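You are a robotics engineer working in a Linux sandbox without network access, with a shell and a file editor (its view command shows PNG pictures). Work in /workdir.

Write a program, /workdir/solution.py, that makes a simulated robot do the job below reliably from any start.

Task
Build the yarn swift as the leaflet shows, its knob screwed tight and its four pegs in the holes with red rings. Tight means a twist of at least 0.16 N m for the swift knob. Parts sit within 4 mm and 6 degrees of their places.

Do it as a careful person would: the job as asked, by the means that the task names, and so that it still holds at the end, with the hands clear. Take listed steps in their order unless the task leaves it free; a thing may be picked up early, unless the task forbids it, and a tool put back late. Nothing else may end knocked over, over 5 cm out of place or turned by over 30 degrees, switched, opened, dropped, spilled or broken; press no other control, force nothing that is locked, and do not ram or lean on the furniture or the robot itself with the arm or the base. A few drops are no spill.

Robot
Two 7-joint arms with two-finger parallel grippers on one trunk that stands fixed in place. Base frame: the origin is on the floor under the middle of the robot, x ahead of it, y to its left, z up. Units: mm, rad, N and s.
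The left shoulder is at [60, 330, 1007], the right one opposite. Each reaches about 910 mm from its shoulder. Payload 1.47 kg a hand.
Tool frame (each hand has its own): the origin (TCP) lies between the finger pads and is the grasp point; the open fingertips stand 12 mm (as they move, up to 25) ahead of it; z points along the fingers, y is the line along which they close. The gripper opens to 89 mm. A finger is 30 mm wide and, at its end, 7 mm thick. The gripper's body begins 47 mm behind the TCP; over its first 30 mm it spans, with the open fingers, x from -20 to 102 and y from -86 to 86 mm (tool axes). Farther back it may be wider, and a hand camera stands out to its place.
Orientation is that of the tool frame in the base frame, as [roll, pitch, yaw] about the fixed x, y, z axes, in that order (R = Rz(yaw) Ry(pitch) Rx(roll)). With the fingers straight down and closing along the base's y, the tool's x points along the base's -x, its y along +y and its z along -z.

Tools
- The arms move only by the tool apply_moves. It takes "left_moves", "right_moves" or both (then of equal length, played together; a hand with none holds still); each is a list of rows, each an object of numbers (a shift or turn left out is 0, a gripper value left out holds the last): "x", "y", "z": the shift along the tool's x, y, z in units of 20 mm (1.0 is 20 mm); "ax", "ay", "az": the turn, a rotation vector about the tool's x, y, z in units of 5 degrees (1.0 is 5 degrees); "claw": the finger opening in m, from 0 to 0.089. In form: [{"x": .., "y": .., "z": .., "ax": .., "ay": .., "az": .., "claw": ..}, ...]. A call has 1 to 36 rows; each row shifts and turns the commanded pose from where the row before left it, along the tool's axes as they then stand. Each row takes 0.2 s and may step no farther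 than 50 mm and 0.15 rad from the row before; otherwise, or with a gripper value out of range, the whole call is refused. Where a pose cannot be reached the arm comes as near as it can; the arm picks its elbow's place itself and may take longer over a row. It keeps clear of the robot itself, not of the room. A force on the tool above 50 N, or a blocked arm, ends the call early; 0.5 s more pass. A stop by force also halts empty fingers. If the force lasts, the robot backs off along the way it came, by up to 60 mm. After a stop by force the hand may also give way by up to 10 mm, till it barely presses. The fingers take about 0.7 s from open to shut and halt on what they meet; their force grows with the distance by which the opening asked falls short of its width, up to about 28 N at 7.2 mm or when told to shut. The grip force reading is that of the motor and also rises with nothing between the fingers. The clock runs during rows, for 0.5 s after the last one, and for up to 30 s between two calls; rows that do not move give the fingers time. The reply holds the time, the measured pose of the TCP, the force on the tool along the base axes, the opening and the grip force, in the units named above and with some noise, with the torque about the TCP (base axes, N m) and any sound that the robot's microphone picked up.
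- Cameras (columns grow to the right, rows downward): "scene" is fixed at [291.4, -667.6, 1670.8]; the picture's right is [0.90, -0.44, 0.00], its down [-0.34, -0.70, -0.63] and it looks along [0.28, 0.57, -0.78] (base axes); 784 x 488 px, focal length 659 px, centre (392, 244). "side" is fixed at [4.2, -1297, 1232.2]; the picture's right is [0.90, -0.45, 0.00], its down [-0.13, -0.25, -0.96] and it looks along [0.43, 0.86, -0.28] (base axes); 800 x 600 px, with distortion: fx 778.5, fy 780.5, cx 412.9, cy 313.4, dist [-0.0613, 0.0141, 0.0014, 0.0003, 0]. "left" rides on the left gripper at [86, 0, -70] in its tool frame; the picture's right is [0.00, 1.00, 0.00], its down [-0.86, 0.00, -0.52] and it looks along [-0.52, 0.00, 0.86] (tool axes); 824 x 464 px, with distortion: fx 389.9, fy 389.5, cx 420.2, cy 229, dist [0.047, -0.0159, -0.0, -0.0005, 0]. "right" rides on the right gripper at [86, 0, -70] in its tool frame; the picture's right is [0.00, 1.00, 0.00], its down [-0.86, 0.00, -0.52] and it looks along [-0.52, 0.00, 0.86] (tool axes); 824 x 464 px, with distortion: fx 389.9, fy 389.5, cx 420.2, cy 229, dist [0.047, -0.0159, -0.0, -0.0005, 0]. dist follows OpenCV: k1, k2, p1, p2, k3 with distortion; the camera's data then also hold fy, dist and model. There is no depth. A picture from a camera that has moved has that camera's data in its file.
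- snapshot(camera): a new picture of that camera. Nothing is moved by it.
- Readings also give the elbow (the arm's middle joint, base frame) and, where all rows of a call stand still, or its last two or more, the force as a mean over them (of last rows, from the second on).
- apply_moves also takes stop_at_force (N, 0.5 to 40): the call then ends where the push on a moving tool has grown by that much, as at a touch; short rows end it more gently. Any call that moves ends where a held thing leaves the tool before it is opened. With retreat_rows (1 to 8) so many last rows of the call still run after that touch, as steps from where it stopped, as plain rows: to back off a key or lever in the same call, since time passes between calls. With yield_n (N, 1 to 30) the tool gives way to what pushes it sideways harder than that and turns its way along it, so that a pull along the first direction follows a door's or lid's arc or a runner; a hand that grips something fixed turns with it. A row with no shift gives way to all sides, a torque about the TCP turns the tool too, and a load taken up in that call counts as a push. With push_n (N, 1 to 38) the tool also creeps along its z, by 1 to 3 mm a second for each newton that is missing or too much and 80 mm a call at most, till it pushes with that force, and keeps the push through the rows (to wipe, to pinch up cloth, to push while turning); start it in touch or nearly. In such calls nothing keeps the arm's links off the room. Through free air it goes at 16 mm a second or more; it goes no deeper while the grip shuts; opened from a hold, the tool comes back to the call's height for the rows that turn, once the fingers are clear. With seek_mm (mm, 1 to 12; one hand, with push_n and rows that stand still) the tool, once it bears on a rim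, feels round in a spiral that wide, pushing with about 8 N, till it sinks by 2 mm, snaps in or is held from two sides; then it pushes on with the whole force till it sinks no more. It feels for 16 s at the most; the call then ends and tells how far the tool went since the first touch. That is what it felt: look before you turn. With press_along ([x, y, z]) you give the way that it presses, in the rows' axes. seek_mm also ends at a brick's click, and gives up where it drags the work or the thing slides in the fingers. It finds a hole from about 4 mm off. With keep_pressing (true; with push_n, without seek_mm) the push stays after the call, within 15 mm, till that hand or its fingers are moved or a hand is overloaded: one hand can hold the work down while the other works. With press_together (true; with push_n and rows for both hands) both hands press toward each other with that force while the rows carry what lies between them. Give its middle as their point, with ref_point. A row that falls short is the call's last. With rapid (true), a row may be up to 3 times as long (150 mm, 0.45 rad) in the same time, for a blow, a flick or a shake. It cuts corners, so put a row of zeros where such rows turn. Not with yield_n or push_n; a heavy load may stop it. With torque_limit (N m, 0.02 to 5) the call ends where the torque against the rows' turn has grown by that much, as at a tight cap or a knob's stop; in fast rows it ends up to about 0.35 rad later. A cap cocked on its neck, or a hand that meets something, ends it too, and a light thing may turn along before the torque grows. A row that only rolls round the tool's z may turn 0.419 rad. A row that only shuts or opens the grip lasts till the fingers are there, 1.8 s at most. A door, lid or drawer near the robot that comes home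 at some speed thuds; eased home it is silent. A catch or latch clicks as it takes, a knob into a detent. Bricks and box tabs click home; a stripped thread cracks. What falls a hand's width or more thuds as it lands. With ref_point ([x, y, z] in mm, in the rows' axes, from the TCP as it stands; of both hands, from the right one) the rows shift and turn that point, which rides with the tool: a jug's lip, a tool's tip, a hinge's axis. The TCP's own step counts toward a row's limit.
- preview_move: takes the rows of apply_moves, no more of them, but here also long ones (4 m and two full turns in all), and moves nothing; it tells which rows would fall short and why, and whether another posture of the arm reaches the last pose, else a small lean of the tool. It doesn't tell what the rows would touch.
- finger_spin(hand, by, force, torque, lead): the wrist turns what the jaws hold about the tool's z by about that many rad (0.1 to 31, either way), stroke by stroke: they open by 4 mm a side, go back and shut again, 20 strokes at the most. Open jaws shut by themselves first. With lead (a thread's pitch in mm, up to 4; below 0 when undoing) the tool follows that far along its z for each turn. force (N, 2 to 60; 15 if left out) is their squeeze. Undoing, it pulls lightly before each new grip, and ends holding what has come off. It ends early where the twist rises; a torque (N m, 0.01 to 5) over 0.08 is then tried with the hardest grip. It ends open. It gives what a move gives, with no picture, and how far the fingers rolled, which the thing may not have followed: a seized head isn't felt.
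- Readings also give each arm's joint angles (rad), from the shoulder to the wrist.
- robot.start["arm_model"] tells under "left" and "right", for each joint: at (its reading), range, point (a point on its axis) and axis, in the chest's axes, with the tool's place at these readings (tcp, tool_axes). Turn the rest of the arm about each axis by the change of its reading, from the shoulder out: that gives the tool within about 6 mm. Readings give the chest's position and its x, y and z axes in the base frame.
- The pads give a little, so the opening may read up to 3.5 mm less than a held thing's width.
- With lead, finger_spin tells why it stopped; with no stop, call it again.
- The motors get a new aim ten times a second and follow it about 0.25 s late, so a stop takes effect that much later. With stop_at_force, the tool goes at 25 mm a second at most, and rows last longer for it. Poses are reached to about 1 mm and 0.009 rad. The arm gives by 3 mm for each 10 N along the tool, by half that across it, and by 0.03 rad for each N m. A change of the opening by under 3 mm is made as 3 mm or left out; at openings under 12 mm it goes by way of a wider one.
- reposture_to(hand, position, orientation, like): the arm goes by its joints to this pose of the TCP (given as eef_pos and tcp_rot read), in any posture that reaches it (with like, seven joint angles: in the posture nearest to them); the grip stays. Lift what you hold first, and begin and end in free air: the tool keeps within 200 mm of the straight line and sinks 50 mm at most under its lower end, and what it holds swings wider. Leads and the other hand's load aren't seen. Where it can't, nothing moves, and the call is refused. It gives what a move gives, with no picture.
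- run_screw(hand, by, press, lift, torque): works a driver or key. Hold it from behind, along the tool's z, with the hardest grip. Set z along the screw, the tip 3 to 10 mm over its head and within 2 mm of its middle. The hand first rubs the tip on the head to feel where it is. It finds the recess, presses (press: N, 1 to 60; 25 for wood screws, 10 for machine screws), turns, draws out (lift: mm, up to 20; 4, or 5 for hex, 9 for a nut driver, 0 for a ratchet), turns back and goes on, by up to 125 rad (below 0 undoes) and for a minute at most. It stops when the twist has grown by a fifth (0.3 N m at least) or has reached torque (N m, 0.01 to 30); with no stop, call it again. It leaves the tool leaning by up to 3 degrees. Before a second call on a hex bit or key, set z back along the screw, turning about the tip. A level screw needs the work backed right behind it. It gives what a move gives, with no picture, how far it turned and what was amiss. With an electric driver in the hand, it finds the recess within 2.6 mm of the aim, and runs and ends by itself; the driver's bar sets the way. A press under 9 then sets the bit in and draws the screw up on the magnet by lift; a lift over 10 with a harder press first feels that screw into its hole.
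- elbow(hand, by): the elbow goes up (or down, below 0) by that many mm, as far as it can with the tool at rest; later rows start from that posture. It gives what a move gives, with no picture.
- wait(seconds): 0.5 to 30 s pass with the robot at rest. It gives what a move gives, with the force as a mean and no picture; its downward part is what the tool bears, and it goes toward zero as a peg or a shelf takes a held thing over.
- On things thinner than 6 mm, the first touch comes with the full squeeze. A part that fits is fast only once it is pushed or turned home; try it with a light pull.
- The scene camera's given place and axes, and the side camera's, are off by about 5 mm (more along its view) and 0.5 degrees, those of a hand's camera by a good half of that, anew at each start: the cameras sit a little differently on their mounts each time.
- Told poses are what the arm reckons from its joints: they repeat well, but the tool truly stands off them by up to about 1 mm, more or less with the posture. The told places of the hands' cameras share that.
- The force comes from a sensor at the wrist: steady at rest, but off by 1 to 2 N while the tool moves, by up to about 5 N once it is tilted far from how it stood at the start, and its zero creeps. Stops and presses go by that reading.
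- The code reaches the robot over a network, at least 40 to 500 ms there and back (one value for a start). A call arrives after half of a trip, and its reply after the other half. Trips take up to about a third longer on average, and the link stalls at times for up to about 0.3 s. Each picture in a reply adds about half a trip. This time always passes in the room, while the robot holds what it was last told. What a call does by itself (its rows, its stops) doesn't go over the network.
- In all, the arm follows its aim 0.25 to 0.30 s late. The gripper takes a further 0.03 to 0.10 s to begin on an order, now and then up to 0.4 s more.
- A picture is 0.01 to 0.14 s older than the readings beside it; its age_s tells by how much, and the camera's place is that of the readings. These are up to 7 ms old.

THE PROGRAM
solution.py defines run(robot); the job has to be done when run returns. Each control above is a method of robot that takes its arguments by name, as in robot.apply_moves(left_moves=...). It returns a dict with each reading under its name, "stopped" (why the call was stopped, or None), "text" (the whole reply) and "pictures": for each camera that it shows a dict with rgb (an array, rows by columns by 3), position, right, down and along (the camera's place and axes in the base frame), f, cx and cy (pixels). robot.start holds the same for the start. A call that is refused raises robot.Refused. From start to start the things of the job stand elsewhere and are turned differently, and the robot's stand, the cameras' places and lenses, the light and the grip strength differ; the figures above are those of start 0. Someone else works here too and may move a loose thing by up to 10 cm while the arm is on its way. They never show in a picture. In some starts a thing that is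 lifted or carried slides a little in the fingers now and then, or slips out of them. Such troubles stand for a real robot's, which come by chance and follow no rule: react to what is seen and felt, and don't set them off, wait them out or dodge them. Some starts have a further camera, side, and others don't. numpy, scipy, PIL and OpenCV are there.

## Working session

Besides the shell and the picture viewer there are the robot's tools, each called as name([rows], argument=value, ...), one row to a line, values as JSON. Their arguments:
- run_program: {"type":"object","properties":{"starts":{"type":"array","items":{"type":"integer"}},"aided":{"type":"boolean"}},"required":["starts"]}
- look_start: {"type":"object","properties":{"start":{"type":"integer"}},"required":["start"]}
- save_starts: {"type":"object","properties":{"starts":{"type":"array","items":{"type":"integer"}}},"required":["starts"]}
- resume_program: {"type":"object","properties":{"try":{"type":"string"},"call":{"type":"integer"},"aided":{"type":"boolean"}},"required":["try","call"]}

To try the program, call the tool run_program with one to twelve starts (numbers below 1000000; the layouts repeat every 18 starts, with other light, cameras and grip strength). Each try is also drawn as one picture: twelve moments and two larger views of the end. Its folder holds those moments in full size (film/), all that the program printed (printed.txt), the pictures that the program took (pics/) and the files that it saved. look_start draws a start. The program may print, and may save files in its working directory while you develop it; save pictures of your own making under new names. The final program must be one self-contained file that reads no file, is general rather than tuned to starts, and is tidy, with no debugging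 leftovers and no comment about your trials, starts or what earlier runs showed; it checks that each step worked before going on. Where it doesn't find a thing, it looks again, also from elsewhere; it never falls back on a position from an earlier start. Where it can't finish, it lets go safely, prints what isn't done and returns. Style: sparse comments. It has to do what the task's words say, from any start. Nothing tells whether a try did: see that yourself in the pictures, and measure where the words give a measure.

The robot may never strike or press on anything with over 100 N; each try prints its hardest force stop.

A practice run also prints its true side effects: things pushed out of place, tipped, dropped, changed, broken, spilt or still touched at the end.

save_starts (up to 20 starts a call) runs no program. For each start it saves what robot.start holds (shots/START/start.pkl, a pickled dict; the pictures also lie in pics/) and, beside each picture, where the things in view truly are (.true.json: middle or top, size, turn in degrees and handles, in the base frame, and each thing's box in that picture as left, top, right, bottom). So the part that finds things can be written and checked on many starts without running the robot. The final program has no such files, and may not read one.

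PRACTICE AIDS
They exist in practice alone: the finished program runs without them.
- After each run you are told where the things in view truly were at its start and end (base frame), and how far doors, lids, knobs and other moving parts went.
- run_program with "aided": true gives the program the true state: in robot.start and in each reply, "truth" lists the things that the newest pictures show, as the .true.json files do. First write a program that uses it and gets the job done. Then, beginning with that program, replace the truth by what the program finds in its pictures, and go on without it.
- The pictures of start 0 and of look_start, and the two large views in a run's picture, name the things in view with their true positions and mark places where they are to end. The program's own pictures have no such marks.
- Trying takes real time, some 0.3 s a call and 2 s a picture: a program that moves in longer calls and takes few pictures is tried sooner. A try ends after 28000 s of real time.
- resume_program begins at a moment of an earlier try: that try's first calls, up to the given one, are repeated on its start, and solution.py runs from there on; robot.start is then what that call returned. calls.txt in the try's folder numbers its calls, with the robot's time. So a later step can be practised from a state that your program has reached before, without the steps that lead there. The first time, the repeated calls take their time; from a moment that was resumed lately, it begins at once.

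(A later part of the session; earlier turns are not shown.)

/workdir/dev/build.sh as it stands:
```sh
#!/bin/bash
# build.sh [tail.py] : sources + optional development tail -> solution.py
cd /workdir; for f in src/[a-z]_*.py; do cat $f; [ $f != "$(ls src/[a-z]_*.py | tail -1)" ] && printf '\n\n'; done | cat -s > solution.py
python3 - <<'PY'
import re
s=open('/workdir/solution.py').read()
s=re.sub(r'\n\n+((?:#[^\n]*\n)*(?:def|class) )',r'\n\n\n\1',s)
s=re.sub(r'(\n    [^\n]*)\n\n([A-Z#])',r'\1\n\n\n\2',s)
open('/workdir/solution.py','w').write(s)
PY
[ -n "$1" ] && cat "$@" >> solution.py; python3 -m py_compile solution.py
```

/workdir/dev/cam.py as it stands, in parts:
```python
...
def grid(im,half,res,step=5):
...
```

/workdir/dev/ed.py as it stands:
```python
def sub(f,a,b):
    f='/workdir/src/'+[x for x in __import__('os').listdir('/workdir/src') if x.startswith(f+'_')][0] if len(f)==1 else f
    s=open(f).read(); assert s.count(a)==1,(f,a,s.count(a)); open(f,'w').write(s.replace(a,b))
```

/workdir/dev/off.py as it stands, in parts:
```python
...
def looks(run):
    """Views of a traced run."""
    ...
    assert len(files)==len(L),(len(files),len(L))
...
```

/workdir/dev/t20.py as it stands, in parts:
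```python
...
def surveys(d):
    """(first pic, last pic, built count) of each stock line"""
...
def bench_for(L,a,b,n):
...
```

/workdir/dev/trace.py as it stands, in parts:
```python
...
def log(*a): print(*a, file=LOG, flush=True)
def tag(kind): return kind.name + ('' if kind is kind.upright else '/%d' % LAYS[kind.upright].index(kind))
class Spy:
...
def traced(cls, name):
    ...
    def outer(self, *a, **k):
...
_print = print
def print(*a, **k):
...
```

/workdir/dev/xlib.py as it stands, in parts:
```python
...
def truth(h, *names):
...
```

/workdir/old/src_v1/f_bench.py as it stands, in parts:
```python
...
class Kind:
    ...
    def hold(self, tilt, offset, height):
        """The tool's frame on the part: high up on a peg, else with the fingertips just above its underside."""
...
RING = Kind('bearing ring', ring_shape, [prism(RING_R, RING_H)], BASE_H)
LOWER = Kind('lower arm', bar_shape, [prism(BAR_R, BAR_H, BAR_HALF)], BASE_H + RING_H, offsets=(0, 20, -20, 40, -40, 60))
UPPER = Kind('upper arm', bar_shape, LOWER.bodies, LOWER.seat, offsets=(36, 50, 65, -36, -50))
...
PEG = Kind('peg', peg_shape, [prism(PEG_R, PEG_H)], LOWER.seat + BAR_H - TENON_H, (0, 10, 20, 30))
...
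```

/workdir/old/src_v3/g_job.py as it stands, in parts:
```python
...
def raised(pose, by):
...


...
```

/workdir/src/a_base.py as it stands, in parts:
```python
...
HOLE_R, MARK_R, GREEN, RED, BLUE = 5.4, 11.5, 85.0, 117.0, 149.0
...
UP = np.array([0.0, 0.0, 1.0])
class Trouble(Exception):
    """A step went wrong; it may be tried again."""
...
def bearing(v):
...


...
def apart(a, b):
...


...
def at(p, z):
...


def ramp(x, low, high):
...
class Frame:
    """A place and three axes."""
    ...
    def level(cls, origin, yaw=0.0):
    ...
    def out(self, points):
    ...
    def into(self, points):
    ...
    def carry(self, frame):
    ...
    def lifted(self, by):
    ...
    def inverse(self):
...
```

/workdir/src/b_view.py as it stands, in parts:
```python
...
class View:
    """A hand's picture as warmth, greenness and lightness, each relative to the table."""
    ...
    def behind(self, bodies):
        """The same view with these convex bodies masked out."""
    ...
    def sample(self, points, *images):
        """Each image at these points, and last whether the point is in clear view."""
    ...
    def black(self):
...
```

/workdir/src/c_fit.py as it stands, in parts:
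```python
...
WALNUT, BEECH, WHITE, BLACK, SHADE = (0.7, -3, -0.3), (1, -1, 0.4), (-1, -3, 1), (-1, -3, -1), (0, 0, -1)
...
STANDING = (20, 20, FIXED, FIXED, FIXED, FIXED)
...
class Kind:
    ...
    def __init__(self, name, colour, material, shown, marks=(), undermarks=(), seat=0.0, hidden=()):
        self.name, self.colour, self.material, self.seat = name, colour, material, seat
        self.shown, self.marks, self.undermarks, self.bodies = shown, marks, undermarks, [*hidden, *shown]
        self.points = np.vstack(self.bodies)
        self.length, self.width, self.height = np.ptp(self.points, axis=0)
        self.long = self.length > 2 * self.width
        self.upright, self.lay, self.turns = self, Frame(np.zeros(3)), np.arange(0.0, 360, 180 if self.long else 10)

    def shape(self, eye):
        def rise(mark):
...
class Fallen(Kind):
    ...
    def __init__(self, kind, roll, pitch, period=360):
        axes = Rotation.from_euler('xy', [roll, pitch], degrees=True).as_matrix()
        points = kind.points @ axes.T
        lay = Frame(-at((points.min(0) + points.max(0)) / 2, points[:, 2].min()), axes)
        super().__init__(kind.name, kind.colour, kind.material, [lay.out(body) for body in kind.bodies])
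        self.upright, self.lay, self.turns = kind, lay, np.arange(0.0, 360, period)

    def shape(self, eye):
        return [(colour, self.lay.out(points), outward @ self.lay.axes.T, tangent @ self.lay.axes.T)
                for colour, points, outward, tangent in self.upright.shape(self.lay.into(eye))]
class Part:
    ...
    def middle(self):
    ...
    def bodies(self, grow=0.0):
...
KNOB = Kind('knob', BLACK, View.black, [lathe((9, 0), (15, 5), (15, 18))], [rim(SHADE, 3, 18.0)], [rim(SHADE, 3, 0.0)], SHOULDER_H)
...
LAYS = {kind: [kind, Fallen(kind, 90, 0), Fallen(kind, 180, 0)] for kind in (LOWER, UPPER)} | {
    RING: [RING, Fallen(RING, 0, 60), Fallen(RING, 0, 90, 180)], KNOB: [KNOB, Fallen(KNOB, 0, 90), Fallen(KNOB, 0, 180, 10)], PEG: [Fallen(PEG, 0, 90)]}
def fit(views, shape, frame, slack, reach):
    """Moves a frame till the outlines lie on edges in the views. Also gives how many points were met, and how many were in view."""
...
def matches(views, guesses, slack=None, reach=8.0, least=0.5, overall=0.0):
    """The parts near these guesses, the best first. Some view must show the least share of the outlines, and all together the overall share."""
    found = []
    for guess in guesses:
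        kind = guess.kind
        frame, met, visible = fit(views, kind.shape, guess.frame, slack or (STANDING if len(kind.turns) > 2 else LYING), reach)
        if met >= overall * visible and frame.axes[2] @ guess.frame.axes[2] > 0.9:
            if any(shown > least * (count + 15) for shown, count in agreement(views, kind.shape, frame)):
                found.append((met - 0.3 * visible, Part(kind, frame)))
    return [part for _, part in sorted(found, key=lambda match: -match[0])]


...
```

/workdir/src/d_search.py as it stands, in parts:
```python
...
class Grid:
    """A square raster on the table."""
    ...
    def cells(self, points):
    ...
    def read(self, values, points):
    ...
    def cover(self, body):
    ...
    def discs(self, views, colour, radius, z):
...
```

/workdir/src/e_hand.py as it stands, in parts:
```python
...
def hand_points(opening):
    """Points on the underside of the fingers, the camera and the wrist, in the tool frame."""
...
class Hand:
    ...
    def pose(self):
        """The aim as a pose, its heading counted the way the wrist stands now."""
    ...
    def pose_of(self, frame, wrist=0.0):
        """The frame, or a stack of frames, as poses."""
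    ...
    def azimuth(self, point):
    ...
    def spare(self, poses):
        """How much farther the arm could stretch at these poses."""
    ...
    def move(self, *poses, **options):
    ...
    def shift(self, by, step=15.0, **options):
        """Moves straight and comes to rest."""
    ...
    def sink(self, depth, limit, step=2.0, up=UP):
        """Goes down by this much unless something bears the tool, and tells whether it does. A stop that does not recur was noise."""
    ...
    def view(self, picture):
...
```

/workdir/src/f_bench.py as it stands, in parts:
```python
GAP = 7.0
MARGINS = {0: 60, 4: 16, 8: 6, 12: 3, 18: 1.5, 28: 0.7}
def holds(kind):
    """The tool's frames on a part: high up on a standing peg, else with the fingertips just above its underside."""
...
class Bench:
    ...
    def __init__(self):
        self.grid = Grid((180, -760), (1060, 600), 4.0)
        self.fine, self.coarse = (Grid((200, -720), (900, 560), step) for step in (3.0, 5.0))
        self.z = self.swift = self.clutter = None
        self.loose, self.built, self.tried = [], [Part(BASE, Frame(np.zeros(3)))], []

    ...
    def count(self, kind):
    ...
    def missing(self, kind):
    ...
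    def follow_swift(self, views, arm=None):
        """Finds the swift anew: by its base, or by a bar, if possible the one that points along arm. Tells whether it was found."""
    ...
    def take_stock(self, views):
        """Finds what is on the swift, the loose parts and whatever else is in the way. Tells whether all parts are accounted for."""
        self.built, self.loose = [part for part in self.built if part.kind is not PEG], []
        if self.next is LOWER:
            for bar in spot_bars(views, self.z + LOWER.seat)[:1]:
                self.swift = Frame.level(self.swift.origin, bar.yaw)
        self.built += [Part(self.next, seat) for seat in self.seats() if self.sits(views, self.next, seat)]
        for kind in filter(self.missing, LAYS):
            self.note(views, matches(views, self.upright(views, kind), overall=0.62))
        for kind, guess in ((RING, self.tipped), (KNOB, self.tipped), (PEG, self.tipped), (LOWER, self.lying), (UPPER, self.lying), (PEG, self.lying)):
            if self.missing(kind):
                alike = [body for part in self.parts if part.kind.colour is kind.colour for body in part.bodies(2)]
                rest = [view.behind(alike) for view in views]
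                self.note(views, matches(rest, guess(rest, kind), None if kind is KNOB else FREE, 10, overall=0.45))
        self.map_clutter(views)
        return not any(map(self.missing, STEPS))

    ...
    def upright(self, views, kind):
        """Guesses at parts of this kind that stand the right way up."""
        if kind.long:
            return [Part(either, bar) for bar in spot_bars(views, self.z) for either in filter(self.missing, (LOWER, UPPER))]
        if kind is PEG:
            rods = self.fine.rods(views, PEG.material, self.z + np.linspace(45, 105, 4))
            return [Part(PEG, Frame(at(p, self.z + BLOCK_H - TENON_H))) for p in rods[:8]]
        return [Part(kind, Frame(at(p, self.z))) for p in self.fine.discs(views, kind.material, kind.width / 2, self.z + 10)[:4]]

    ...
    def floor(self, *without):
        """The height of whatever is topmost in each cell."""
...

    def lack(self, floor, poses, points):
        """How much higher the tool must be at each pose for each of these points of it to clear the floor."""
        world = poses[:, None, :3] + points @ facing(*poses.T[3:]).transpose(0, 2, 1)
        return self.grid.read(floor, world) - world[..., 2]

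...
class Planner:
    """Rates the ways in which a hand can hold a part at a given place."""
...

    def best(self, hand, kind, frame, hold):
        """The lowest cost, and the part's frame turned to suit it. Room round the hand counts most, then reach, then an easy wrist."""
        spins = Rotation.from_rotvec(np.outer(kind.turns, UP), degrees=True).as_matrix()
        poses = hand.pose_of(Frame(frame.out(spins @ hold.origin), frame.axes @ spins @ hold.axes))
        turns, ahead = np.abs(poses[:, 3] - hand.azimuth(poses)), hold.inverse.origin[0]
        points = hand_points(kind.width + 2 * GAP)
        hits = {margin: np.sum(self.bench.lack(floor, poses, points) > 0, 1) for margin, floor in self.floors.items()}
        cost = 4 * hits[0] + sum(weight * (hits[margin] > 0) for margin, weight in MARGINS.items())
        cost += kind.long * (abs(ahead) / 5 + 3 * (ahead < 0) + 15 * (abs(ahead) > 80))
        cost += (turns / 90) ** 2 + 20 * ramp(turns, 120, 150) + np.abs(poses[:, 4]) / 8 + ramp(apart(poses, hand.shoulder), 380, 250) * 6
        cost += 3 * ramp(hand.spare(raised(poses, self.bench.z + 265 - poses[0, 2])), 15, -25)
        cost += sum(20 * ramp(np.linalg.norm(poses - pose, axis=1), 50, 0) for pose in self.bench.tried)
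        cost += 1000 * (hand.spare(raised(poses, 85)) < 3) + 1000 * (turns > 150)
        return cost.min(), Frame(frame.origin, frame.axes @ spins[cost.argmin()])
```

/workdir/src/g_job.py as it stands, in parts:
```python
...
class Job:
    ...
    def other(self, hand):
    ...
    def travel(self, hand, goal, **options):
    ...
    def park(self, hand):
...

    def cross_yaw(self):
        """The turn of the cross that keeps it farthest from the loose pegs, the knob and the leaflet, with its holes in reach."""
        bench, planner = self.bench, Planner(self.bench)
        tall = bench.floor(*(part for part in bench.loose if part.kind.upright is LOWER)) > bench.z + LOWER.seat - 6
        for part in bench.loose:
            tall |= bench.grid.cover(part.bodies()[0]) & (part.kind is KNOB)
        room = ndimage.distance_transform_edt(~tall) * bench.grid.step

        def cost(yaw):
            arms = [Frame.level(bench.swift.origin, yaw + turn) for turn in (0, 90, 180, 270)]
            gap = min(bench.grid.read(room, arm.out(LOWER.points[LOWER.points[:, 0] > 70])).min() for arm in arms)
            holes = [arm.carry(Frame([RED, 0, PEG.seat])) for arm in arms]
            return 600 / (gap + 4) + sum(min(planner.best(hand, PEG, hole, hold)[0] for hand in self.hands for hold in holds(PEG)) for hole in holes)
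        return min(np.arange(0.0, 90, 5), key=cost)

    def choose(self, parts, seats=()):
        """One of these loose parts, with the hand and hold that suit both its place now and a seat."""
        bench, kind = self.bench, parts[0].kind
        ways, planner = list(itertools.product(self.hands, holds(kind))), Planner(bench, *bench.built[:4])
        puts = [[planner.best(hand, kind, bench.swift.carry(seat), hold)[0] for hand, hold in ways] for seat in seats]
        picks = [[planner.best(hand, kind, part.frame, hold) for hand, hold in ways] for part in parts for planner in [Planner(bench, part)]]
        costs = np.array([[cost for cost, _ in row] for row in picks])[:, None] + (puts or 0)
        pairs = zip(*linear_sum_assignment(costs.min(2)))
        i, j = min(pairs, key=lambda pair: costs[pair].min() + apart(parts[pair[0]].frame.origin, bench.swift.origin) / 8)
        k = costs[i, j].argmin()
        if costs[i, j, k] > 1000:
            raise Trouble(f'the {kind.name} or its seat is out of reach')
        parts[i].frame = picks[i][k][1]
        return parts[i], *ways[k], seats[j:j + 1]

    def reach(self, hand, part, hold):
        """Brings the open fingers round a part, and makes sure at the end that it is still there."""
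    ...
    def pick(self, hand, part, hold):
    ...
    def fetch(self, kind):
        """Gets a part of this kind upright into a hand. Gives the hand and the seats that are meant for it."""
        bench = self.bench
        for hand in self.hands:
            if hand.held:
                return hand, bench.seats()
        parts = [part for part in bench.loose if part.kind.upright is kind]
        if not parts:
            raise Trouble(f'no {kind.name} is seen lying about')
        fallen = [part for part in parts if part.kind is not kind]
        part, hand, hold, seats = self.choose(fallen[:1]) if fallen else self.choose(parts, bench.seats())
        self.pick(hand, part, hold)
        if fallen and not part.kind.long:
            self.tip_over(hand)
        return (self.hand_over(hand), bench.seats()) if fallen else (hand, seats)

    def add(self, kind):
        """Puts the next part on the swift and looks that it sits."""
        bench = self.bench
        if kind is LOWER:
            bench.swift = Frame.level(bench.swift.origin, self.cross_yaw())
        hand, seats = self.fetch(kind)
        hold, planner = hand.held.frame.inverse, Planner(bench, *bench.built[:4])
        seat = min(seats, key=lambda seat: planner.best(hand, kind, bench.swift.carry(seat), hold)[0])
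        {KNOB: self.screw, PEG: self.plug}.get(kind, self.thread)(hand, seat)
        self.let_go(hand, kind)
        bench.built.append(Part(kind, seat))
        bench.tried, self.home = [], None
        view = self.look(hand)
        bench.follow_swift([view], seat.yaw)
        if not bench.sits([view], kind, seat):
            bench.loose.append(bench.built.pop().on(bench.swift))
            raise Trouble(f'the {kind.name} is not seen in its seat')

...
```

```bash
cd /workdir && cat > dev/t24.py <<'E'
import sys
args=sys.argv[1:]; __name__='x'
exec(open('dev/t20.py').read())
def around(V,p):
    tot=0
    for v in V:
        _,pts,outw,_=p.kind.shape(p.frame.into(v.place))[0]
        tot=tot+np.array([np.sum(v.sample(p.frame.out(pts+d*outw),v.black()*v.clear),1) for d in (-3,5)])
    return tot[:,0]/(tot[:,1]+1)
for run in args:
  for d in sorted(glob.glob(f'runs/{run}*')):
    try: L=looks(os.path.basename(d))
    except Exception as e: continue
    for a,b,n in surveys(d):
        if n>4 or (b-a>6) or not a: continue
        V,B,T=bench_for(L,a,b,n); t=[t for t in T if t['name']=='swift knob' and t['centre'][2]>700]
        if not t: continue
        t=t[0]; g=B.fine; B.follow_swift(V); B.take_stock(V)
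        V=[v.behind(b for p in B.parts if p.kind.long for b in p.bodies(2)) for v in V]
        mids=g.discs(V,View.black,15,B.z+10)[:8]; out=[]
        for m in mids:
            G=[Part(lay,Frame.level(at(m,B.z),turn)) for lay in LAYS[KNOB] for turn in range(0,360//len(lay.turns),45)]
            F=matches(V,G,None,10,overall=0.45)
            if F:
                p=F[0]; _,me,vi=fit(V,p.kind.shape,p.frame,STANDING,2)
                out.append('%s%s %d/%d=%.2f %s'%('TRUE ' if apart(p.middle,np.array(t['centre']))<8 else '',tag(p.kind),me,vi,me/vi,around(V,p)))
        print(os.path.basename(d),a,t['tilt'],np.round(t['centre'][:2]),out,flush=True)
E
time python3 dev/t24.py 042_start15 042_start8 042_start7 040_start14 040_start15 | cut -c1-250
```

```text
042_start15 14 0 [401.  17.] ['TRUE knob 141/229=0.62 [0.71 0.  ]']
042_start15 22 0 [401.  17.] ['TRUE knob/2 142/229=0.62 [0.65 0.  ]']
042_start15 42 0 [401.  17.] ['TRUE knob 131/227=0.58 [0.67 0.  ]']
042_start15 50 0 [427.   2.] ['TRUE knob 194/285=0.68 [0.81 0.  ]']
042_start15 58 180 [ 349. -126.] ['TRUE knob/2 78/129=0.60 [0.61 0.17]']
042_start15 66 90 [397.  16.] ['TRUE knob/1 113/171=0.66 [0.44 0.  ]']
042_start15 74 0 [399.  12.] ['TRUE knob 154/233=0.66 [0.68 0.  ]']
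042_start8 14 0 [ 639. -169.] ['TRUE knob 310/477=0.65 [0.92 0.  ]', 'knob/1 109/211=0.52 [0.82 0.31]']
042_start8 22 0 [ 639. -169.] ['TRUE knob 318/480=0.66 [0.9 0. ]', 'knob/1 102/208=0.49 [0.84 0.3 ]']
042_start8 42 0 [ 630. -150.] ['TRUE knob 287/433=0.66 [0.9 0. ]', 'knob/1 105/202=0.52 [0.9  0.33]']
042_start8 50 0 [ 548. -136.] ['TRUE knob 226/446=0.51 [0.79 0.01]', 'knob/1 103/205=0.50 [0.9 0.3]']
042_start8 58 180 [ 488. -123.] ['TRUE knob/2 69/119=0.58 [0.64 0.  ]', 'knob/1 102/201=0.51 [0.88 0.33]']
042_start8 64 180 [ 488. -123.] ['TRUE knob/2 62/117=0.53 [0.7 0. ]']
042_start8 76 180 [ 488. -123.] ['TRUE knob/2 75/123=0.61 [0.71 0.  ]']
042_start7 14 0 [ 596. -191.] ['TRUE knob 375/469=0.80 [0.93 0.  ]', 'knob/1 44/47=0.94 [0.72 0.12]']
042_start7 22 0 [ 596. -191.] ['TRUE knob 381/463=0.82 [0.93 0.  ]', 'knob/1 45/49=0.92 [0.81 0.1 ]']
042_start7 42 180 [ 607. -216.] ['TRUE knob/2 354/520=0.68 [0.9  0.15]']
042_start7 49 180 [ 607. -216.] ['TRUE knob/2 356/520=0.68 [0.88 0.14]', 'knob/1 47/52=0.90 [0.68 0.11]']
042_start7 56 180 [ 607. -216.] ['TRUE knob/2 353/520=0.68 [0.88 0.14]', 'knob/1 44/48=0.92 [0.72 0.1 ]']
042_start7 63 180 [ 607. -216.] ['TRUE knob/2 366/520=0.70 [0.88 0.14]', 'knob/1 48/52=0.92 [0.75 0.07]']
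042_start7 70 180 [ 607. -216.] ['TRUE knob/2 364/520=0.70 [0.88 0.15]', 'knob/1 47/52=0.90 [0.7  0.11]']
040_start14 14 0 [473. -75.] ['TRUE knob 381/522=0.73 [0.85 0.  ]', 'knob/1 90/180=0.50 [0.97 0.3 ]']
040_start14 22 0 [473. -75.] ['TRUE knob 375/515=0.73 [0.84 0.  ]', 'knob/1 90/178=0.51 [0.96 0.31]']
040_start14 34 0 [473. -75.] ['TRUE knob 369/511=0.72 [0.84 0.  ]', 'knob/1 91/179=0.51 [0.97 0.3 ]']
040_start14 45 0 [473. -75.] ['TRUE knob 386/516=0.75 [0.84 0.  ]', 'knob/1 87/177=0.49 [0.97 0.32]']
040_start14 57 0 [473. -75.] ['TRUE knob 381/521=0.73 [0.86 0.  ]', 'knob/1 88/178=0.49 [0.95 0.3 ]']
040_start14 68 0 [473. -75.] ['TRUE knob 187/227=0.82 [0.82 0.  ]', 'knob/1 87/179=0.49 [0.97 0.32]', 'knob/1 105/241=0.44 [0.96 0.2 ]']
040_start15 14 0 [401.  17.] ['TRUE knob/2 147/229=0.64 [0.66 0.  ]']
040_start15 22 0 [401.  17.] ['TRUE knob 147/229=0.64 [0.7 0. ]']
040_start15 30 0 [401.  17.] ['TRUE knob 150/228=0.66 [0.69 0.  ]']
040_start15 37 0 [401.  17.] ['TRUE knob 135/223=0.61 [0.68 0.  ]']
real	3m17.851s
user	3m18.298s
sys	0m1.206s
```

```bash
cd /workdir && python3 - <<'E'
exec(open('dev/ed.py').read())
sub('c',"""        self.upright, self.lay, self.turns = self, Frame(np.zeros(3)), np.arange(0.0, 360, 180 if self.long else 10)
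""","""        self.upright, self.lay, self.turns = self, Frame(np.zeros(3)), np.arange(0.0, 360, 180 if self.long else 10)
        self.doubt = 0.0
""")
sub('c',"""        self.upright, self.lay, self.turns = kind, lay, np.arange(0.0, 360, period)
""","""        self.upright, self.lay, self.turns = kind, lay, np.arange(0.0, 360, period)
        # A small round part looks much the same in every lay, so a fallen one has to match better than an upright one.
        self.doubt = 0.0 if self.long else 0.08
""")
sub('c',"if met >= overall * visible and","if met >= (overall + kind.doubt) * visible and")
sub('c',"found.append((met - 0.3 * visible,","found.append((met - (0.3 + kind.doubt) * visible,")
sub('f',"""((RING, self.tipped), (KNOB, self.tipped), (PEG, self.tipped), (LOWER, self.lying), (UPPER, self.lying), (PEG, self.lying)):
            if self.missing(kind):
                alike = [body for part in self.parts if part.kind.colour is kind.colour for body in part.bodies(2)]
                rest = [view.behind(alike) for view in views]
""","""((RING, self.tipped), (PEG, self.tipped), (LOWER, self.lying), (UPPER, self.lying), (PEG, self.lying), (KNOB, self.tipped)):
            if self.missing(kind):
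                masked = [part for part in self.parts if part.kind.colour is (BEECH if kind is KNOB else kind.colour)]
                rest = [view.behind(body for part in masked for body in part.bodies(2)) for view in views]
""")
sub('f',"self.z + 10)[:4]]","self.z + 10)[:6]]")
sub('f',"Grid((200, -720), (900, 560), step)","Grid((260, -720), (900, 560), step)")
sub('f',"""    def lack(self, floor, poses, points):
""","""    def turned(self, by):
        \"\"\"The bench as it would be with the cross turned.\"\"\"
        bench = copy.copy(self)
        bench.swift = Frame.level(self.swift.origin, self.swift.yaw + by)
        return bench

    def arms(self):
        return [self.swift.carry(Frame.level(np.zeros(3), turn)) for turn in (0, 90, 180, 270)]

    def gap(self, obstacles):
        \"\"\"How near the four arms of the whole cross come to these cells.\"\"\"
        room = ndimage.distance_transform_edt(~obstacles) * self.grid.step
        return min(self.grid.read(room, arm.out(LOWER.points[LOWER.points[:, 0] > 70])).min() for arm in self.arms())

    def lack(self, floor, poses, points):
""")
s=open('src/f_bench.py').read()
i=s.index("    def best(self, hand, kind, frame, hold):")
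s=s[:i]+'''    def rate(self, hand, kind, poses):
        """The cost of each pose. Room round the hand counts most, then reach, then an easy wrist."""
        turns, points = np.abs(poses[:, 3] - hand.azimuth(poses)), hand_points(kind.width + 2 * GAP)
        hits = {margin: np.sum(self.bench.lack(floor, poses, points) > 0, 1) for margin, floor in self.floors.items()}
        cost = 4 * hits[0] + sum(weight * (hits[margin] > 0) for margin, weight in MARGINS.items())
        cost += (turns / 90) ** 2 + 20 * ramp(turns, 120, 150) + np.abs(poses[:, 4]) / 8 + ramp(apart(poses, hand.shoulder), 380, 250) * 6
        cost += 3 * ramp(hand.spare(raised(poses, self.bench.z + 265 - poses[0, 2])), 15, -25)
        cost += sum(20 * ramp(np.linalg.norm(poses - pose, axis=1), 50, 0) for pose in self.bench.tried)
        return cost + 1000 * (hand.spare(raised(poses, 85)) < 3) + 1000 * (turns > 150)

    def best(self, hand, kind, frame, hold):
        """The lowest cost of a hold, and the part's frame turned to suit it. A long part is best held near its middle."""
        spins = Rotation.from_rotvec(np.outer(kind.turns, UP), degrees=True).as_matrix()
        cost = self.rate(hand, kind, hand.pose_of(Frame(frame.out(spins @ hold.origin), frame.axes @ spins @ hold.axes)))
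        ahead = hold.inverse.origin[0]
        cost += kind.long * (abs(ahead) / 5 + 3 * (ahead < 0) + 15 * (abs(ahead) > 80))
        return cost.min(), Frame(frame.origin, frame.axes @ spins[cost.argmin()])
'''
open('src/f_bench.py','w').write(s)
s=open('src/g_job.py').read()
i=s.index("    def cross_yaw(self):"); j=s.index("    def choose(self")
s=s[:i]+'''    def ease(self, planner, kind, frame):
        """The cost of the best way for either hand to hold a part here."""
        return min(planner.best(hand, kind, frame, hold)[0] for hand in self.hands for hold in holds(kind))

    def plan_cross(self):
        """Settles on the turn of the cross that keeps it farthest from the loose pegs, the knob and the leaflet, with its holes in reach."""
        bench, planner = self.bench, Planner(self.bench)
        tall = bench.floor(*(part for part in bench.loose if part.kind.upright is LOWER)) > bench.z + LOWER.seat - 6
        for part in bench.loose:
            tall |= bench.grid.cover(part.bodies()[0]) & (part.kind is KNOB)

        def cost(option):
            return 600 / (option.gap(tall) + 4) + sum(self.ease(planner, PEG, arm.carry(Frame([RED, 0, PEG.seat]))) for arm in option.arms())
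        bench.swift = min((bench.turned(yaw - bench.swift.yaw) for yaw in range(0, 90, 5)), key=cost).swift

    def make_room(self, part):
        """Has the cross turned aside, as far as it is free to turn, if it keeps the hands from this part."""
        bench = self.bench
        tall = bench.floor(*bench.built) > bench.z + LOWER.seat - 6

        def cost(turn):
            planner = Planner(bench.turned(turn), part)
            covered = bench.grid.read(planner.floors[4], part.frame.out(part.kind.points)).max() > bench.z + LOWER.seat
            return self.ease(planner, part.kind, part.frame) + 100 * covered + abs(turn) / 10
        if bench.count(LOWER) and cost(0) > 40:
            sweeps = (itertools.takewhile(lambda turn: bench.turned(turn).gap(tall) > 6, range(step, 11 * step, step)) for step in (5, -5))
            turn = min(itertools.chain([0], *sweeps), key=cost)
            if cost(turn) < cost(0) - 40:
                self.turn_cross(turn)

    def turn_cross(self, by):
        """Straddles one of its arms with the open fingers and pushes it round."""
        bench, planner = self.bench, Planner(self.bench, *self.bench.built[:4])
        arms = [part.frame.yaw + side for part in bench.built if part.kind.long for side in (0, 180)]
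        turns = np.linspace(0, by + 4 * np.sign(by), 8)
        arcs = [(hand, np.array([hand.pose_of(bench.turned(arm + turn).swift.lifted(LOWER.seat).carry(hold)) for turn in turns]))
                for hand in self.hands for arm in arms for hold in holds(LOWER) if abs(hold.origin[0]) > 80]
        hand, poses = min(arcs, key=lambda arc: planner.rate(arc[0], LOWER, arc[1]).max())
        self.park(self.other(hand))
        self.travel(hand, raised(poses[0], 40), claw=LOWER.width + 2 * GAP)
        if not hand.sink(40, 6):
            hand.move(*poses, poses[-1], stop_at_force=8)
        hand.shift(UP * 70)
        bench.swift = bench.turned(by).swift
        raise Trouble('the cross had to be turned aside')

'''+s[j:]
open('src/g_job.py','w').write(s)
sub('g',"""        self.pick(hand, part, hold)
        if fallen and""","""        self.make_room(part)
        self.pick(hand, part, hold)
        if fallen and""")
sub('g',"bench.swift = Frame.level(bench.swift.origin, self.cross_yaw())","self.plan_cross()")
E
cat > dev/x12.py <<'E'


# ---- development: the cross is laid over the knob on purpose ----
def plan_cross(self):
    bench = self.bench; knob = [p for p in bench.loose if p.kind is KNOB][0]
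    tall = bench.floor(*(part for part in bench.loose if part.kind.upright is LOWER)) > bench.z + LOWER.seat - 6
    yaw = bearing(knob.frame.origin - bench.swift.origin)
    options = [bench.turned(yaw + d - bench.swift.yaw) for d in (0, 5, -5, 10, -10)]
    options = [o for o in options if o.gap(tall) > 8]
    _print('knob at', apart(knob.frame.origin, bench.swift.origin).round(), len(options))
    if not options or apart(knob.frame.origin, bench.swift.origin) > 180: raise Enough
    bench.swift = options[0].swift
Job.plan_cross = plan_cross
_add = Job.add
class Enough(Exception): pass
def add(self, kind):
    if len(self.bench.built) > 5: raise Enough
    return _add(self, kind)
Job.add = add
traced(Job, 'turn_cross')
_run2 = run
def run(robot):
    try: _run2(robot)
    except Enough: _print('enough')
E
dev/build.sh dev/trace.py dev/x12.py; cat > dev/t25.py <<'E'
exec(open('dev/off.py').read())
for s in range(18,36):
    T=truth(log(s)); g=lambda k:[np.array(t['centre']) for t in T if k in t['name']]
    b=g('swift base')[0] if g('swift base') else g('base')[0]; k=g('swift knob')[0]
    print(s-18,b[:2],'knob',k[:2],int(apart(k,b)),int(bearing(k-b)),'pegs',[(int(apart(p,b)),int(bearing(p-b))) for p in g('swift peg')])
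E
python3 dev/t25.py
```

```text
0 [671. -42.] knob [539. -22.] 133 171 pegs [(157, 98), (179, 77), (193, -98), (173, -79)]
1 [ 543. -128.] knob [ 361. -319.] 263 -133 pegs [(174, 125), (164, 104), (178, -115), (157, -95)]
2 [633. -35.] knob [ 435. -146.] 226 -150 pegs [(213, 154), (177, 138), (134, -119), (119, -91)]
3 [558. -45.] knob [445.  89.] 175 130 pegs [(158, 60), (215, 51), (159, -107), (131, -84)]
4 [617. -94.] knob [ 452. -274.] 244 -132 pegs [(150, 114), (136, 89), (198, -115), (169, -97)]
5 [591. -53.] knob [368. -19.] 225 171 pegs [(155, 104), (166, 82), (186, -126), (176, -106)]
6 [472. -66.] knob [ 603. -106.] 136 -16 pegs [(219, 63), (219, 46), (121, -88), (142, -61)]
7 [595. -78.] knob [ 596. -191.] 113 -89 pegs [(158, 91), (155, 68), (186, -83), (196, -64)]
8 [427.   6.] knob [ 639. -169.] 274 -39 pegs [(153, -27), (193, -11), (208, -81), (225, -65)]
9 [602. -63.] knob [456. -94.] 149 -168 pegs [(176, 84), (171, 62), (156, -97), (162, -74)]
10 [ 674. -105.] knob [ 487. -202.] 210 -152 pegs [(211, 131), (192, 114), (189, -111), (169, -92)]
11 [548. -60.] knob [389.  59.] 198 143 pegs [(169, 117), (168, 95), (145, -90), (159, -66)]
12 [569. -80.] knob [430.  68.] 203 133 pegs [(152, 71), (174, 50), (156, -107), (163, -84)]
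13 [570.  32.] knob [ 559. -107.] 139 -94 pegs [(189, 90), (174, 71), (158, -64), (196, -47)]
14 [616. -87.] knob [473. -75.] 143 175 pegs [(158, 73), (184, 54), (170, -90), (181, -69)]
15 [554. -72.] knob [401.  17.] 177 149 pegs [(182, 64), (224, 51), (169, -96), (160, -73)]
16 [683.  -1.] knob [ 503. -154.] 236 -139 pegs [(196, 120), (150, 105), (173, -90), (186, -71)]
17 [ 419. -134.] knob [ 640. -431.] 370 -53 pegs [(273, 45), (318, 36), (243, -34), (296, -26)]
```

run_program(starts=[0,3,6,9,14,15], aided=true)

```text
start 0: the program ran to its end; ended at 777 s after 326 calls; force stops 0; side effects: none; picture: runs/043_start0/film.png
truly, at the start (base frame, mm): swift base middle [671.0, -42.0, 758.0], turned -115.0 degrees; bearing ring middle [459.0, -164.0, 728.0], turned 111.0 degrees; lower swift arm middle [602.0, 215.0, 730.0], turned -2.0 degrees; upper swift arm middle [631.0, -356.0, 730.0], turned -7.0 degrees; swift peg middle [649.0, 114.0, 783.0], turned -73.0 degrees; swift peg middle [711.0, 133.0, 783.0], turned -73.0 degrees; swift peg middle [642.0, -233.0, 783.0], turned -72.0 degrees; swift peg middle [703.0, -213.0, 783.0], turned -72.0 degrees; swift knob middle [539.0, -22.0, 729.0], turned 76.0 degrees; large counterweight middle [465.0, -680.0, 726.0], turned -90.0 degrees; braiding stand top middle [530.0, -505.0, 743.0], turned -90.0 degrees; peg block middle [680.0, 123.0, 732.0], turned -73.0 degrees; rest block middle [530.0, -505.0, 727.0], turned -90.0 degrees; braiding stand leg middle [680.0, -539.0, 821.0], turned -90.0 degrees; braiding stand leg middle [680.0, -471.0, 821.0], turned -90.0 degrees; braiding stand base middle [630.0, -725.0, 747.0], turned -90.0 degrees
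truly, at the end (base frame, mm): swift base middle [671.0, -43.0, 758.0], turned -115.0 degrees; bearing ring middle [672.0, -43.0, 758.0], turned 124.0 degrees; lower swift arm middle [671.0, -43.0, 776.0], turned -33.0 degrees; upper swift arm middle [672.0, -43.0, 776.0], turned 57.0 degrees; swift peg middle [649.0, 114.0, 783.0], turned -73.0 degrees; swift peg middle [711.0, 133.0, 783.0], turned -73.0 degrees; swift peg middle [642.0, -233.0, 783.0], turned -72.0 degrees; swift peg middle [573.0, 20.0, 825.0], turned -45.0 degrees; swift knob middle [671.0, -43.0, 796.0], turned 56.0 degrees; peg block middle [680.0, 123.0, 732.0], turned -73.0 degrees; peg block middle [672.0, -223.0, 732.0], turned -72.0 degrees; leaflet middle [942.0, -115.0, 853.0], turned -97.0 degrees
knob at 134.0 1
Setback: the knob is not between the fingers.
Setback: the knob is not between the fingers.
Setback: the cross had to be turned aside.
enough

start 3: the program ran to its end; ended at 610 s after 241 calls; force stops 0; side effects: none; picture: runs/043_start3/film.png
truly, at the start (base frame, mm): swift base middle [558.0, -45.0, 758.0], turned 10.0 degrees; bearing ring middle [386.0, -39.0, 728.0], turned -164.0 degrees; lower swift arm middle [526.0, 206.0, 730.0], turned -3.0 degrees; upper swift arm middle [556.0, -350.0, 730.0], turned -3.0 degrees; swift peg middle [636.0, 93.0, 783.0], turned -62.0 degrees; swift peg middle [692.0, 124.0, 783.0], turned -62.0 degrees; swift peg middle [511.0, -197.0, 783.0], turned -71.0 degrees; swift peg middle [571.0, -176.0, 783.0], turned -71.0 degrees; swift knob middle [445.0, 89.0, 729.0], turned 102.0 degrees; peg block middle [541.0, -187.0, 732.0], turned -71.0 degrees; peg block middle [664.0, 108.0, 732.0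], turned -62.0 degrees; braiding stand leg middle [630.0, -471.0, 821.0], turned -90.0 degrees; leaflet middle [875.0, -19.0, 853.0], turned -98.0 degrees; braiding stand top middle [480.0, -505.0, 743.0], turned -90.0 degrees; braiding stand leg middle [690.0, -471.0, 821.0], turned -90.0 degrees
truly, at the end (base frame, mm): swift base middle [558.0, -45.0, 758.0], turned 9.0 degrees; bearing ring middle [558.0, -45.0, 758.0], turned -138.0 degrees; lower swift arm middle [558.0, -45.0, 776.0], turned -73.0 degrees; upper swift arm middle [558.0, -45.0, 776.0], turned 18.0 degrees; swift peg middle [523.0, 67.0, 825.0], turned -93.0 degrees; swift peg middle [692.0, 124.0, 783.0], turned -62.0 degrees; swift peg middle [511.0, -197.0, 783.0], turned -71.0 degrees; swift peg middle [571.0, -176.0, 783.0], turned -71.0 degrees; swift knob middle [558.0, -45.0, 796.0], turned 97.0 degrees; peg block middle [664.0, 108.0, 732.0], turned -62.0 degrees; braiding stand top middle [480.0, -505.0, 743.0], turned -90.0 degrees; peg block middle [541.0, -187.0, 732.0], turned -71.0 degrees; braiding stand leg middle [630.0, -471.0, 821.0], turned -90.0 degrees; braiding stand leg middle [630.0, -539.0, 821.0], turned -90.0 degrees; rest block middle [480.0, -505.0, 727.0], turned -90.0 degrees; braiding stand leg middle [690.0, -471.0, 821.0], turned -90.0 degrees
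knob at 175.0 4
Setback: the cross had to be turned aside.
enough

start 6: the program ran to its end; ended at 561 s after 235 calls; force stops 0; side effects: none; picture: runs/043_start6/film.png
truly, at the start (base frame, mm): swift base middle [472.0, -66.0, 758.0], turned -89.0 degrees; bearing ring middle [610.0, -35.0, 728.0], turned 104.0 degrees; lower swift arm middle [526.0, 219.0, 730.0], turned 179.0 degrees; upper swift arm middle [483.0, -318.0, 730.0], turned -20.0 degrees; swift peg middle [571.0, 130.0, 783.0], turned -126.0 degrees; swift peg middle [623.0, 93.0, 783.0], turned -126.0 degrees; swift peg middle [475.0, -187.0, 783.0], turned -95.0 degrees; swift peg middle [539.0, -192.0, 783.0], turned -95.0 degrees; swift knob middle [603.0, -106.0, 729.0], turned 20.0 degrees; peg block middle [597.0, 112.0, 732.0], turned -126.0 degrees; braiding stand leg middle [580.0, -471.0, 821.0], turned -90.0 degrees; braiding stand leg middle [640.0, -471.0, 821.0], turned -90.0 degrees; peg block middle [507.0, -190.0, 732.0], turned -95.0 degrees; leaflet middle [799.0, -159.0, 853.0], turned -82.0 degrees; braiding stand leg middle [580.0, -539.0, 821.0], turned -90.0 degrees; braiding stand leg middle [640.0, -539.0, 821.0], turned -90.0 degrees
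truly, at the end (base frame, mm): swift base middle [472.0, -66.0, 758.0], turned -92.0 degrees; bearing ring middle [472.0, -66.0, 758.0], turned 132.0 degrees; lower swift arm middle [472.0, -66.0, 776.0], turned 136.0 degrees; upper swift arm middle [472.0, -66.0, 776.0], turned 46.0 degrees; swift peg middle [571.0, 130.0, 783.0], turned -126.0 degrees; swift peg middle [623.0, 93.0, 783.0], turned -126.0 degrees; swift peg middle [556.0, -148.0, 825.0], turned -59.0 degrees; swift peg middle [539.0, -192.0, 783.0], turned -95.0 degrees; swift knob middle [472.0, -66.0, 796.0], turned 17.0 degrees; peg block middle [507.0, -190.0, 732.0], turned -95.0 degrees; leaflet middle [799.0, -159.0, 853.0], turned -82.0 degrees; peg block middle [597.0, 112.0, 732.0], turned -126.0 degrees; braiding stand leg middle [580.0, -471.0, 821.0], turned -90.0 degrees; braiding stand leg middle [640.0, -471.0, 821.0], turned -90.0 degrees; braiding stand leg middle [580.0, -539.0, 821.0], turned -90.0 degrees; leg block middle [610.0, -505.0, 733.0], turned -90.0 degrees
knob at 137.0 3
Setback: the cross had to be turned aside.
enough

start 9: the program ran to its end; ended at 138 s after 81 calls; force stops 0; side effects: none; picture: runs/043_start9/film.png
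truly, at the start (base frame, mm): swift base middle [602.0, -63.0, 758.0], turned 156.0 degrees; bearing ring middle [528.0, 134.0, 728.0], turned 11.0 degrees; lower swift arm middle [589.0, 212.0, 730.0], turned 0.0 degrees; upper swift arm middle [577.0, -332.0, 730.0], turned 15.0 degrees; swift peg middle [620.0, 113.0, 783.0], turned -111.0 degrees; swift peg middle [680.0, 90.0, 783.0], turned -111.0 degrees; swift peg middle [582.0, -218.0, 783.0], turned -91.0 degrees; swift peg middle [646.0, -219.0, 783.0], turned -91.0 degrees; swift knob middle [456.0, -94.0, 729.0], turned 76.0 degrees; peg block middle [650.0, 102.0, 732.0], turned -111.0 degrees; peg block middle [614.0, -219.0, 732.0], turned -91.0 degrees; braiding stand leg middle [630.0, -471.0, 821.0], turned -90.0 degrees; braiding stand top middle [480.0, -505.0, 743.0], turned -90.0 degrees; braiding stand leg middle [690.0, -471.0, 821.0], turned -90.0 degrees; rest block middle [480.0, -505.0, 727.0], turned -90.0 degrees
truly, at the end (base frame, mm): swift base middle [602.0, -63.0, 758.0], turned 156.0 degrees; bearing ring middle [602.0, -64.0, 758.0], turned 1.0 degrees; lower swift arm middle [589.0, 212.0, 730.0], turned 0.0 degrees; upper swift arm middle [577.0, -332.0, 730.0], turned 15.0 degrees; swift peg middle [620.0, 113.0, 783.0], turned -111.0 degrees; swift peg middle [680.0, 90.0, 783.0], turned -111.0 degrees; swift peg middle [582.0, -218.0, 783.0], turned -91.0 degrees; swift peg middle [646.0, -219.0, 783.0], turned -91.0 degrees; swift knob middle [456.0, -94.0, 729.0], turned 76.0 degrees; peg block middle [614.0, -219.0, 732.0], turned -91.0 degrees; peg block middle [650.0, 102.0, 732.0], turned -111.0 degrees; leaflet middle [884.0, -124.0, 853.0], turned -92.0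 degrees; braiding stand leg middle [630.0, -471.0, 821.0], turned -90.0 degrees; braiding stand leg middle [690.0, -471.0, 821.0], turned -90.0 degrees
knob at 148.0 0
enough

start 14: the program ran to its end; ended at 133 s after 81 calls; force stops 0; side effects: none; picture: runs/043_start14/film.png
truly, at the start (base frame, mm): swift base middle [616.0, -87.0, 758.0], turned 70.0 degrees; bearing ring middle [487.0, -279.0, 728.0], turned -13.0 degrees; lower swift arm middle [633.0, 162.0, 730.0], turned -6.0 degrees; upper swift arm middle [592.0, -362.0, 730.0], turned -171.0 degrees; swift peg middle [660.0, 65.0, 783.0], turned -93.0 degrees; swift peg middle [724.0, 62.0, 783.0], turned -93.0 degrees; swift peg middle [616.0, -257.0, 783.0], turned -90.0 degrees; swift peg middle [680.0, -257.0, 783.0], turned -90.0 degrees; swift knob middle [473.0, -75.0, 729.0], turned -140.0 degrees; peg block middle [692.0, 63.0, 732.0], turned -93.0 degrees; peg block middle [648.0, -257.0, 732.0], turned -90.0 degrees
truly, at the end (base frame, mm): swift base middle [616.0, -87.0, 758.0], turned 70.0 degrees; bearing ring middle [615.0, -87.0, 758.0], turned 46.0 degrees; lower swift arm middle [633.0, 162.0, 730.0], turned -6.0 degrees; upper swift arm middle [592.0, -362.0, 730.0], turned -171.0 degrees; swift peg middle [660.0, 65.0, 783.0], turned -93.0 degrees; swift peg middle [724.0, 62.0, 783.0], turned -93.0 degrees; swift peg middle [616.0, -257.0, 783.0], turned -90.0 degrees; swift peg middle [680.0, -257.0, 783.0], turned -90.0 degrees; swift knob middle [473.0, -75.0, 729.0], turned -140.0 degrees; peg block middle [692.0, 63.0, 732.0], turned -93.0 degrees; peg block middle [648.0, -257.0, 732.0], turned -90.0 degrees; leaflet middle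 [904.0, -195.0, 853.0], turned -95.0 degrees; braiding stand leg middle [680.0, -521.0, 821.0], turned -90.0 degrees
knob at 142.0 0
enough

start 15: the program ran to its end; ended at 630 s after 241 calls; force stops 0; side effects: none; picture: runs/043_start15/film.png
truly, at the start (base frame, mm): swift base middle [554.0, -72.0, 758.0], turned 10.0 degrees; bearing ring middle [437.0, -267.0, 728.0], turned 168.0 degrees; lower swift arm middle [561.0, 207.0, 730.0], turned -4.0 degrees; upper swift arm middle [569.0, -357.0, 730.0], turned -169.0 degrees; swift peg middle [631.0, 93.0, 783.0], turned -80.0 degrees; swift peg middle [694.0, 104.0, 783.0], turned -80.0 degrees; swift peg middle [536.0, -241.0, 783.0], turned -76.0 degrees; swift peg middle [599.0, -226.0, 783.0], turned -76.0 degrees; swift knob middle [401.0, 17.0, 729.0], turned 53.0 degrees; peg block middle [663.0, 99.0, 732.0], turned -80.0 degrees; peg block middle [568.0, -233.0, 732.0], turned -76.0 degrees; braiding stand leg middle [630.0, -471.0, 821.0], turned -90.0 degrees
truly, at the end (base frame, mm): swift base middle [554.0, -73.0, 758.0], turned 5.0 degrees; bearing ring middle [554.0, -72.0, 758.0], turned -126.0 degrees; lower swift arm middle [554.0, -73.0, 776.0], turned -28.0 degrees; upper swift arm middle [554.0, -73.0, 776.0], turned -118.0 degrees; swift peg middle [631.0, 93.0, 783.0], turned -80.0 degrees; swift peg middle [694.0, 104.0, 783.0], turned -80.0 degrees; swift peg middle [536.0, -241.0, 783.0], turned -76.0 degrees; swift peg middle [451.0, -17.0, 825.0], turned -45.0 degrees; swift knob middle [554.0, -73.0, 796.0], turned -46.0 degrees; peg block middle [663.0, 99.0, 732.0], turned -80.0 degrees; peg block middle [568.0, -233.0, 732.0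], turned -76.0 degrees; leaflet middle [856.0, -181.0, 853.0], turned -91.0 degrees
knob at 177.0 4
Setback: the knob is not where it was.
enough
```

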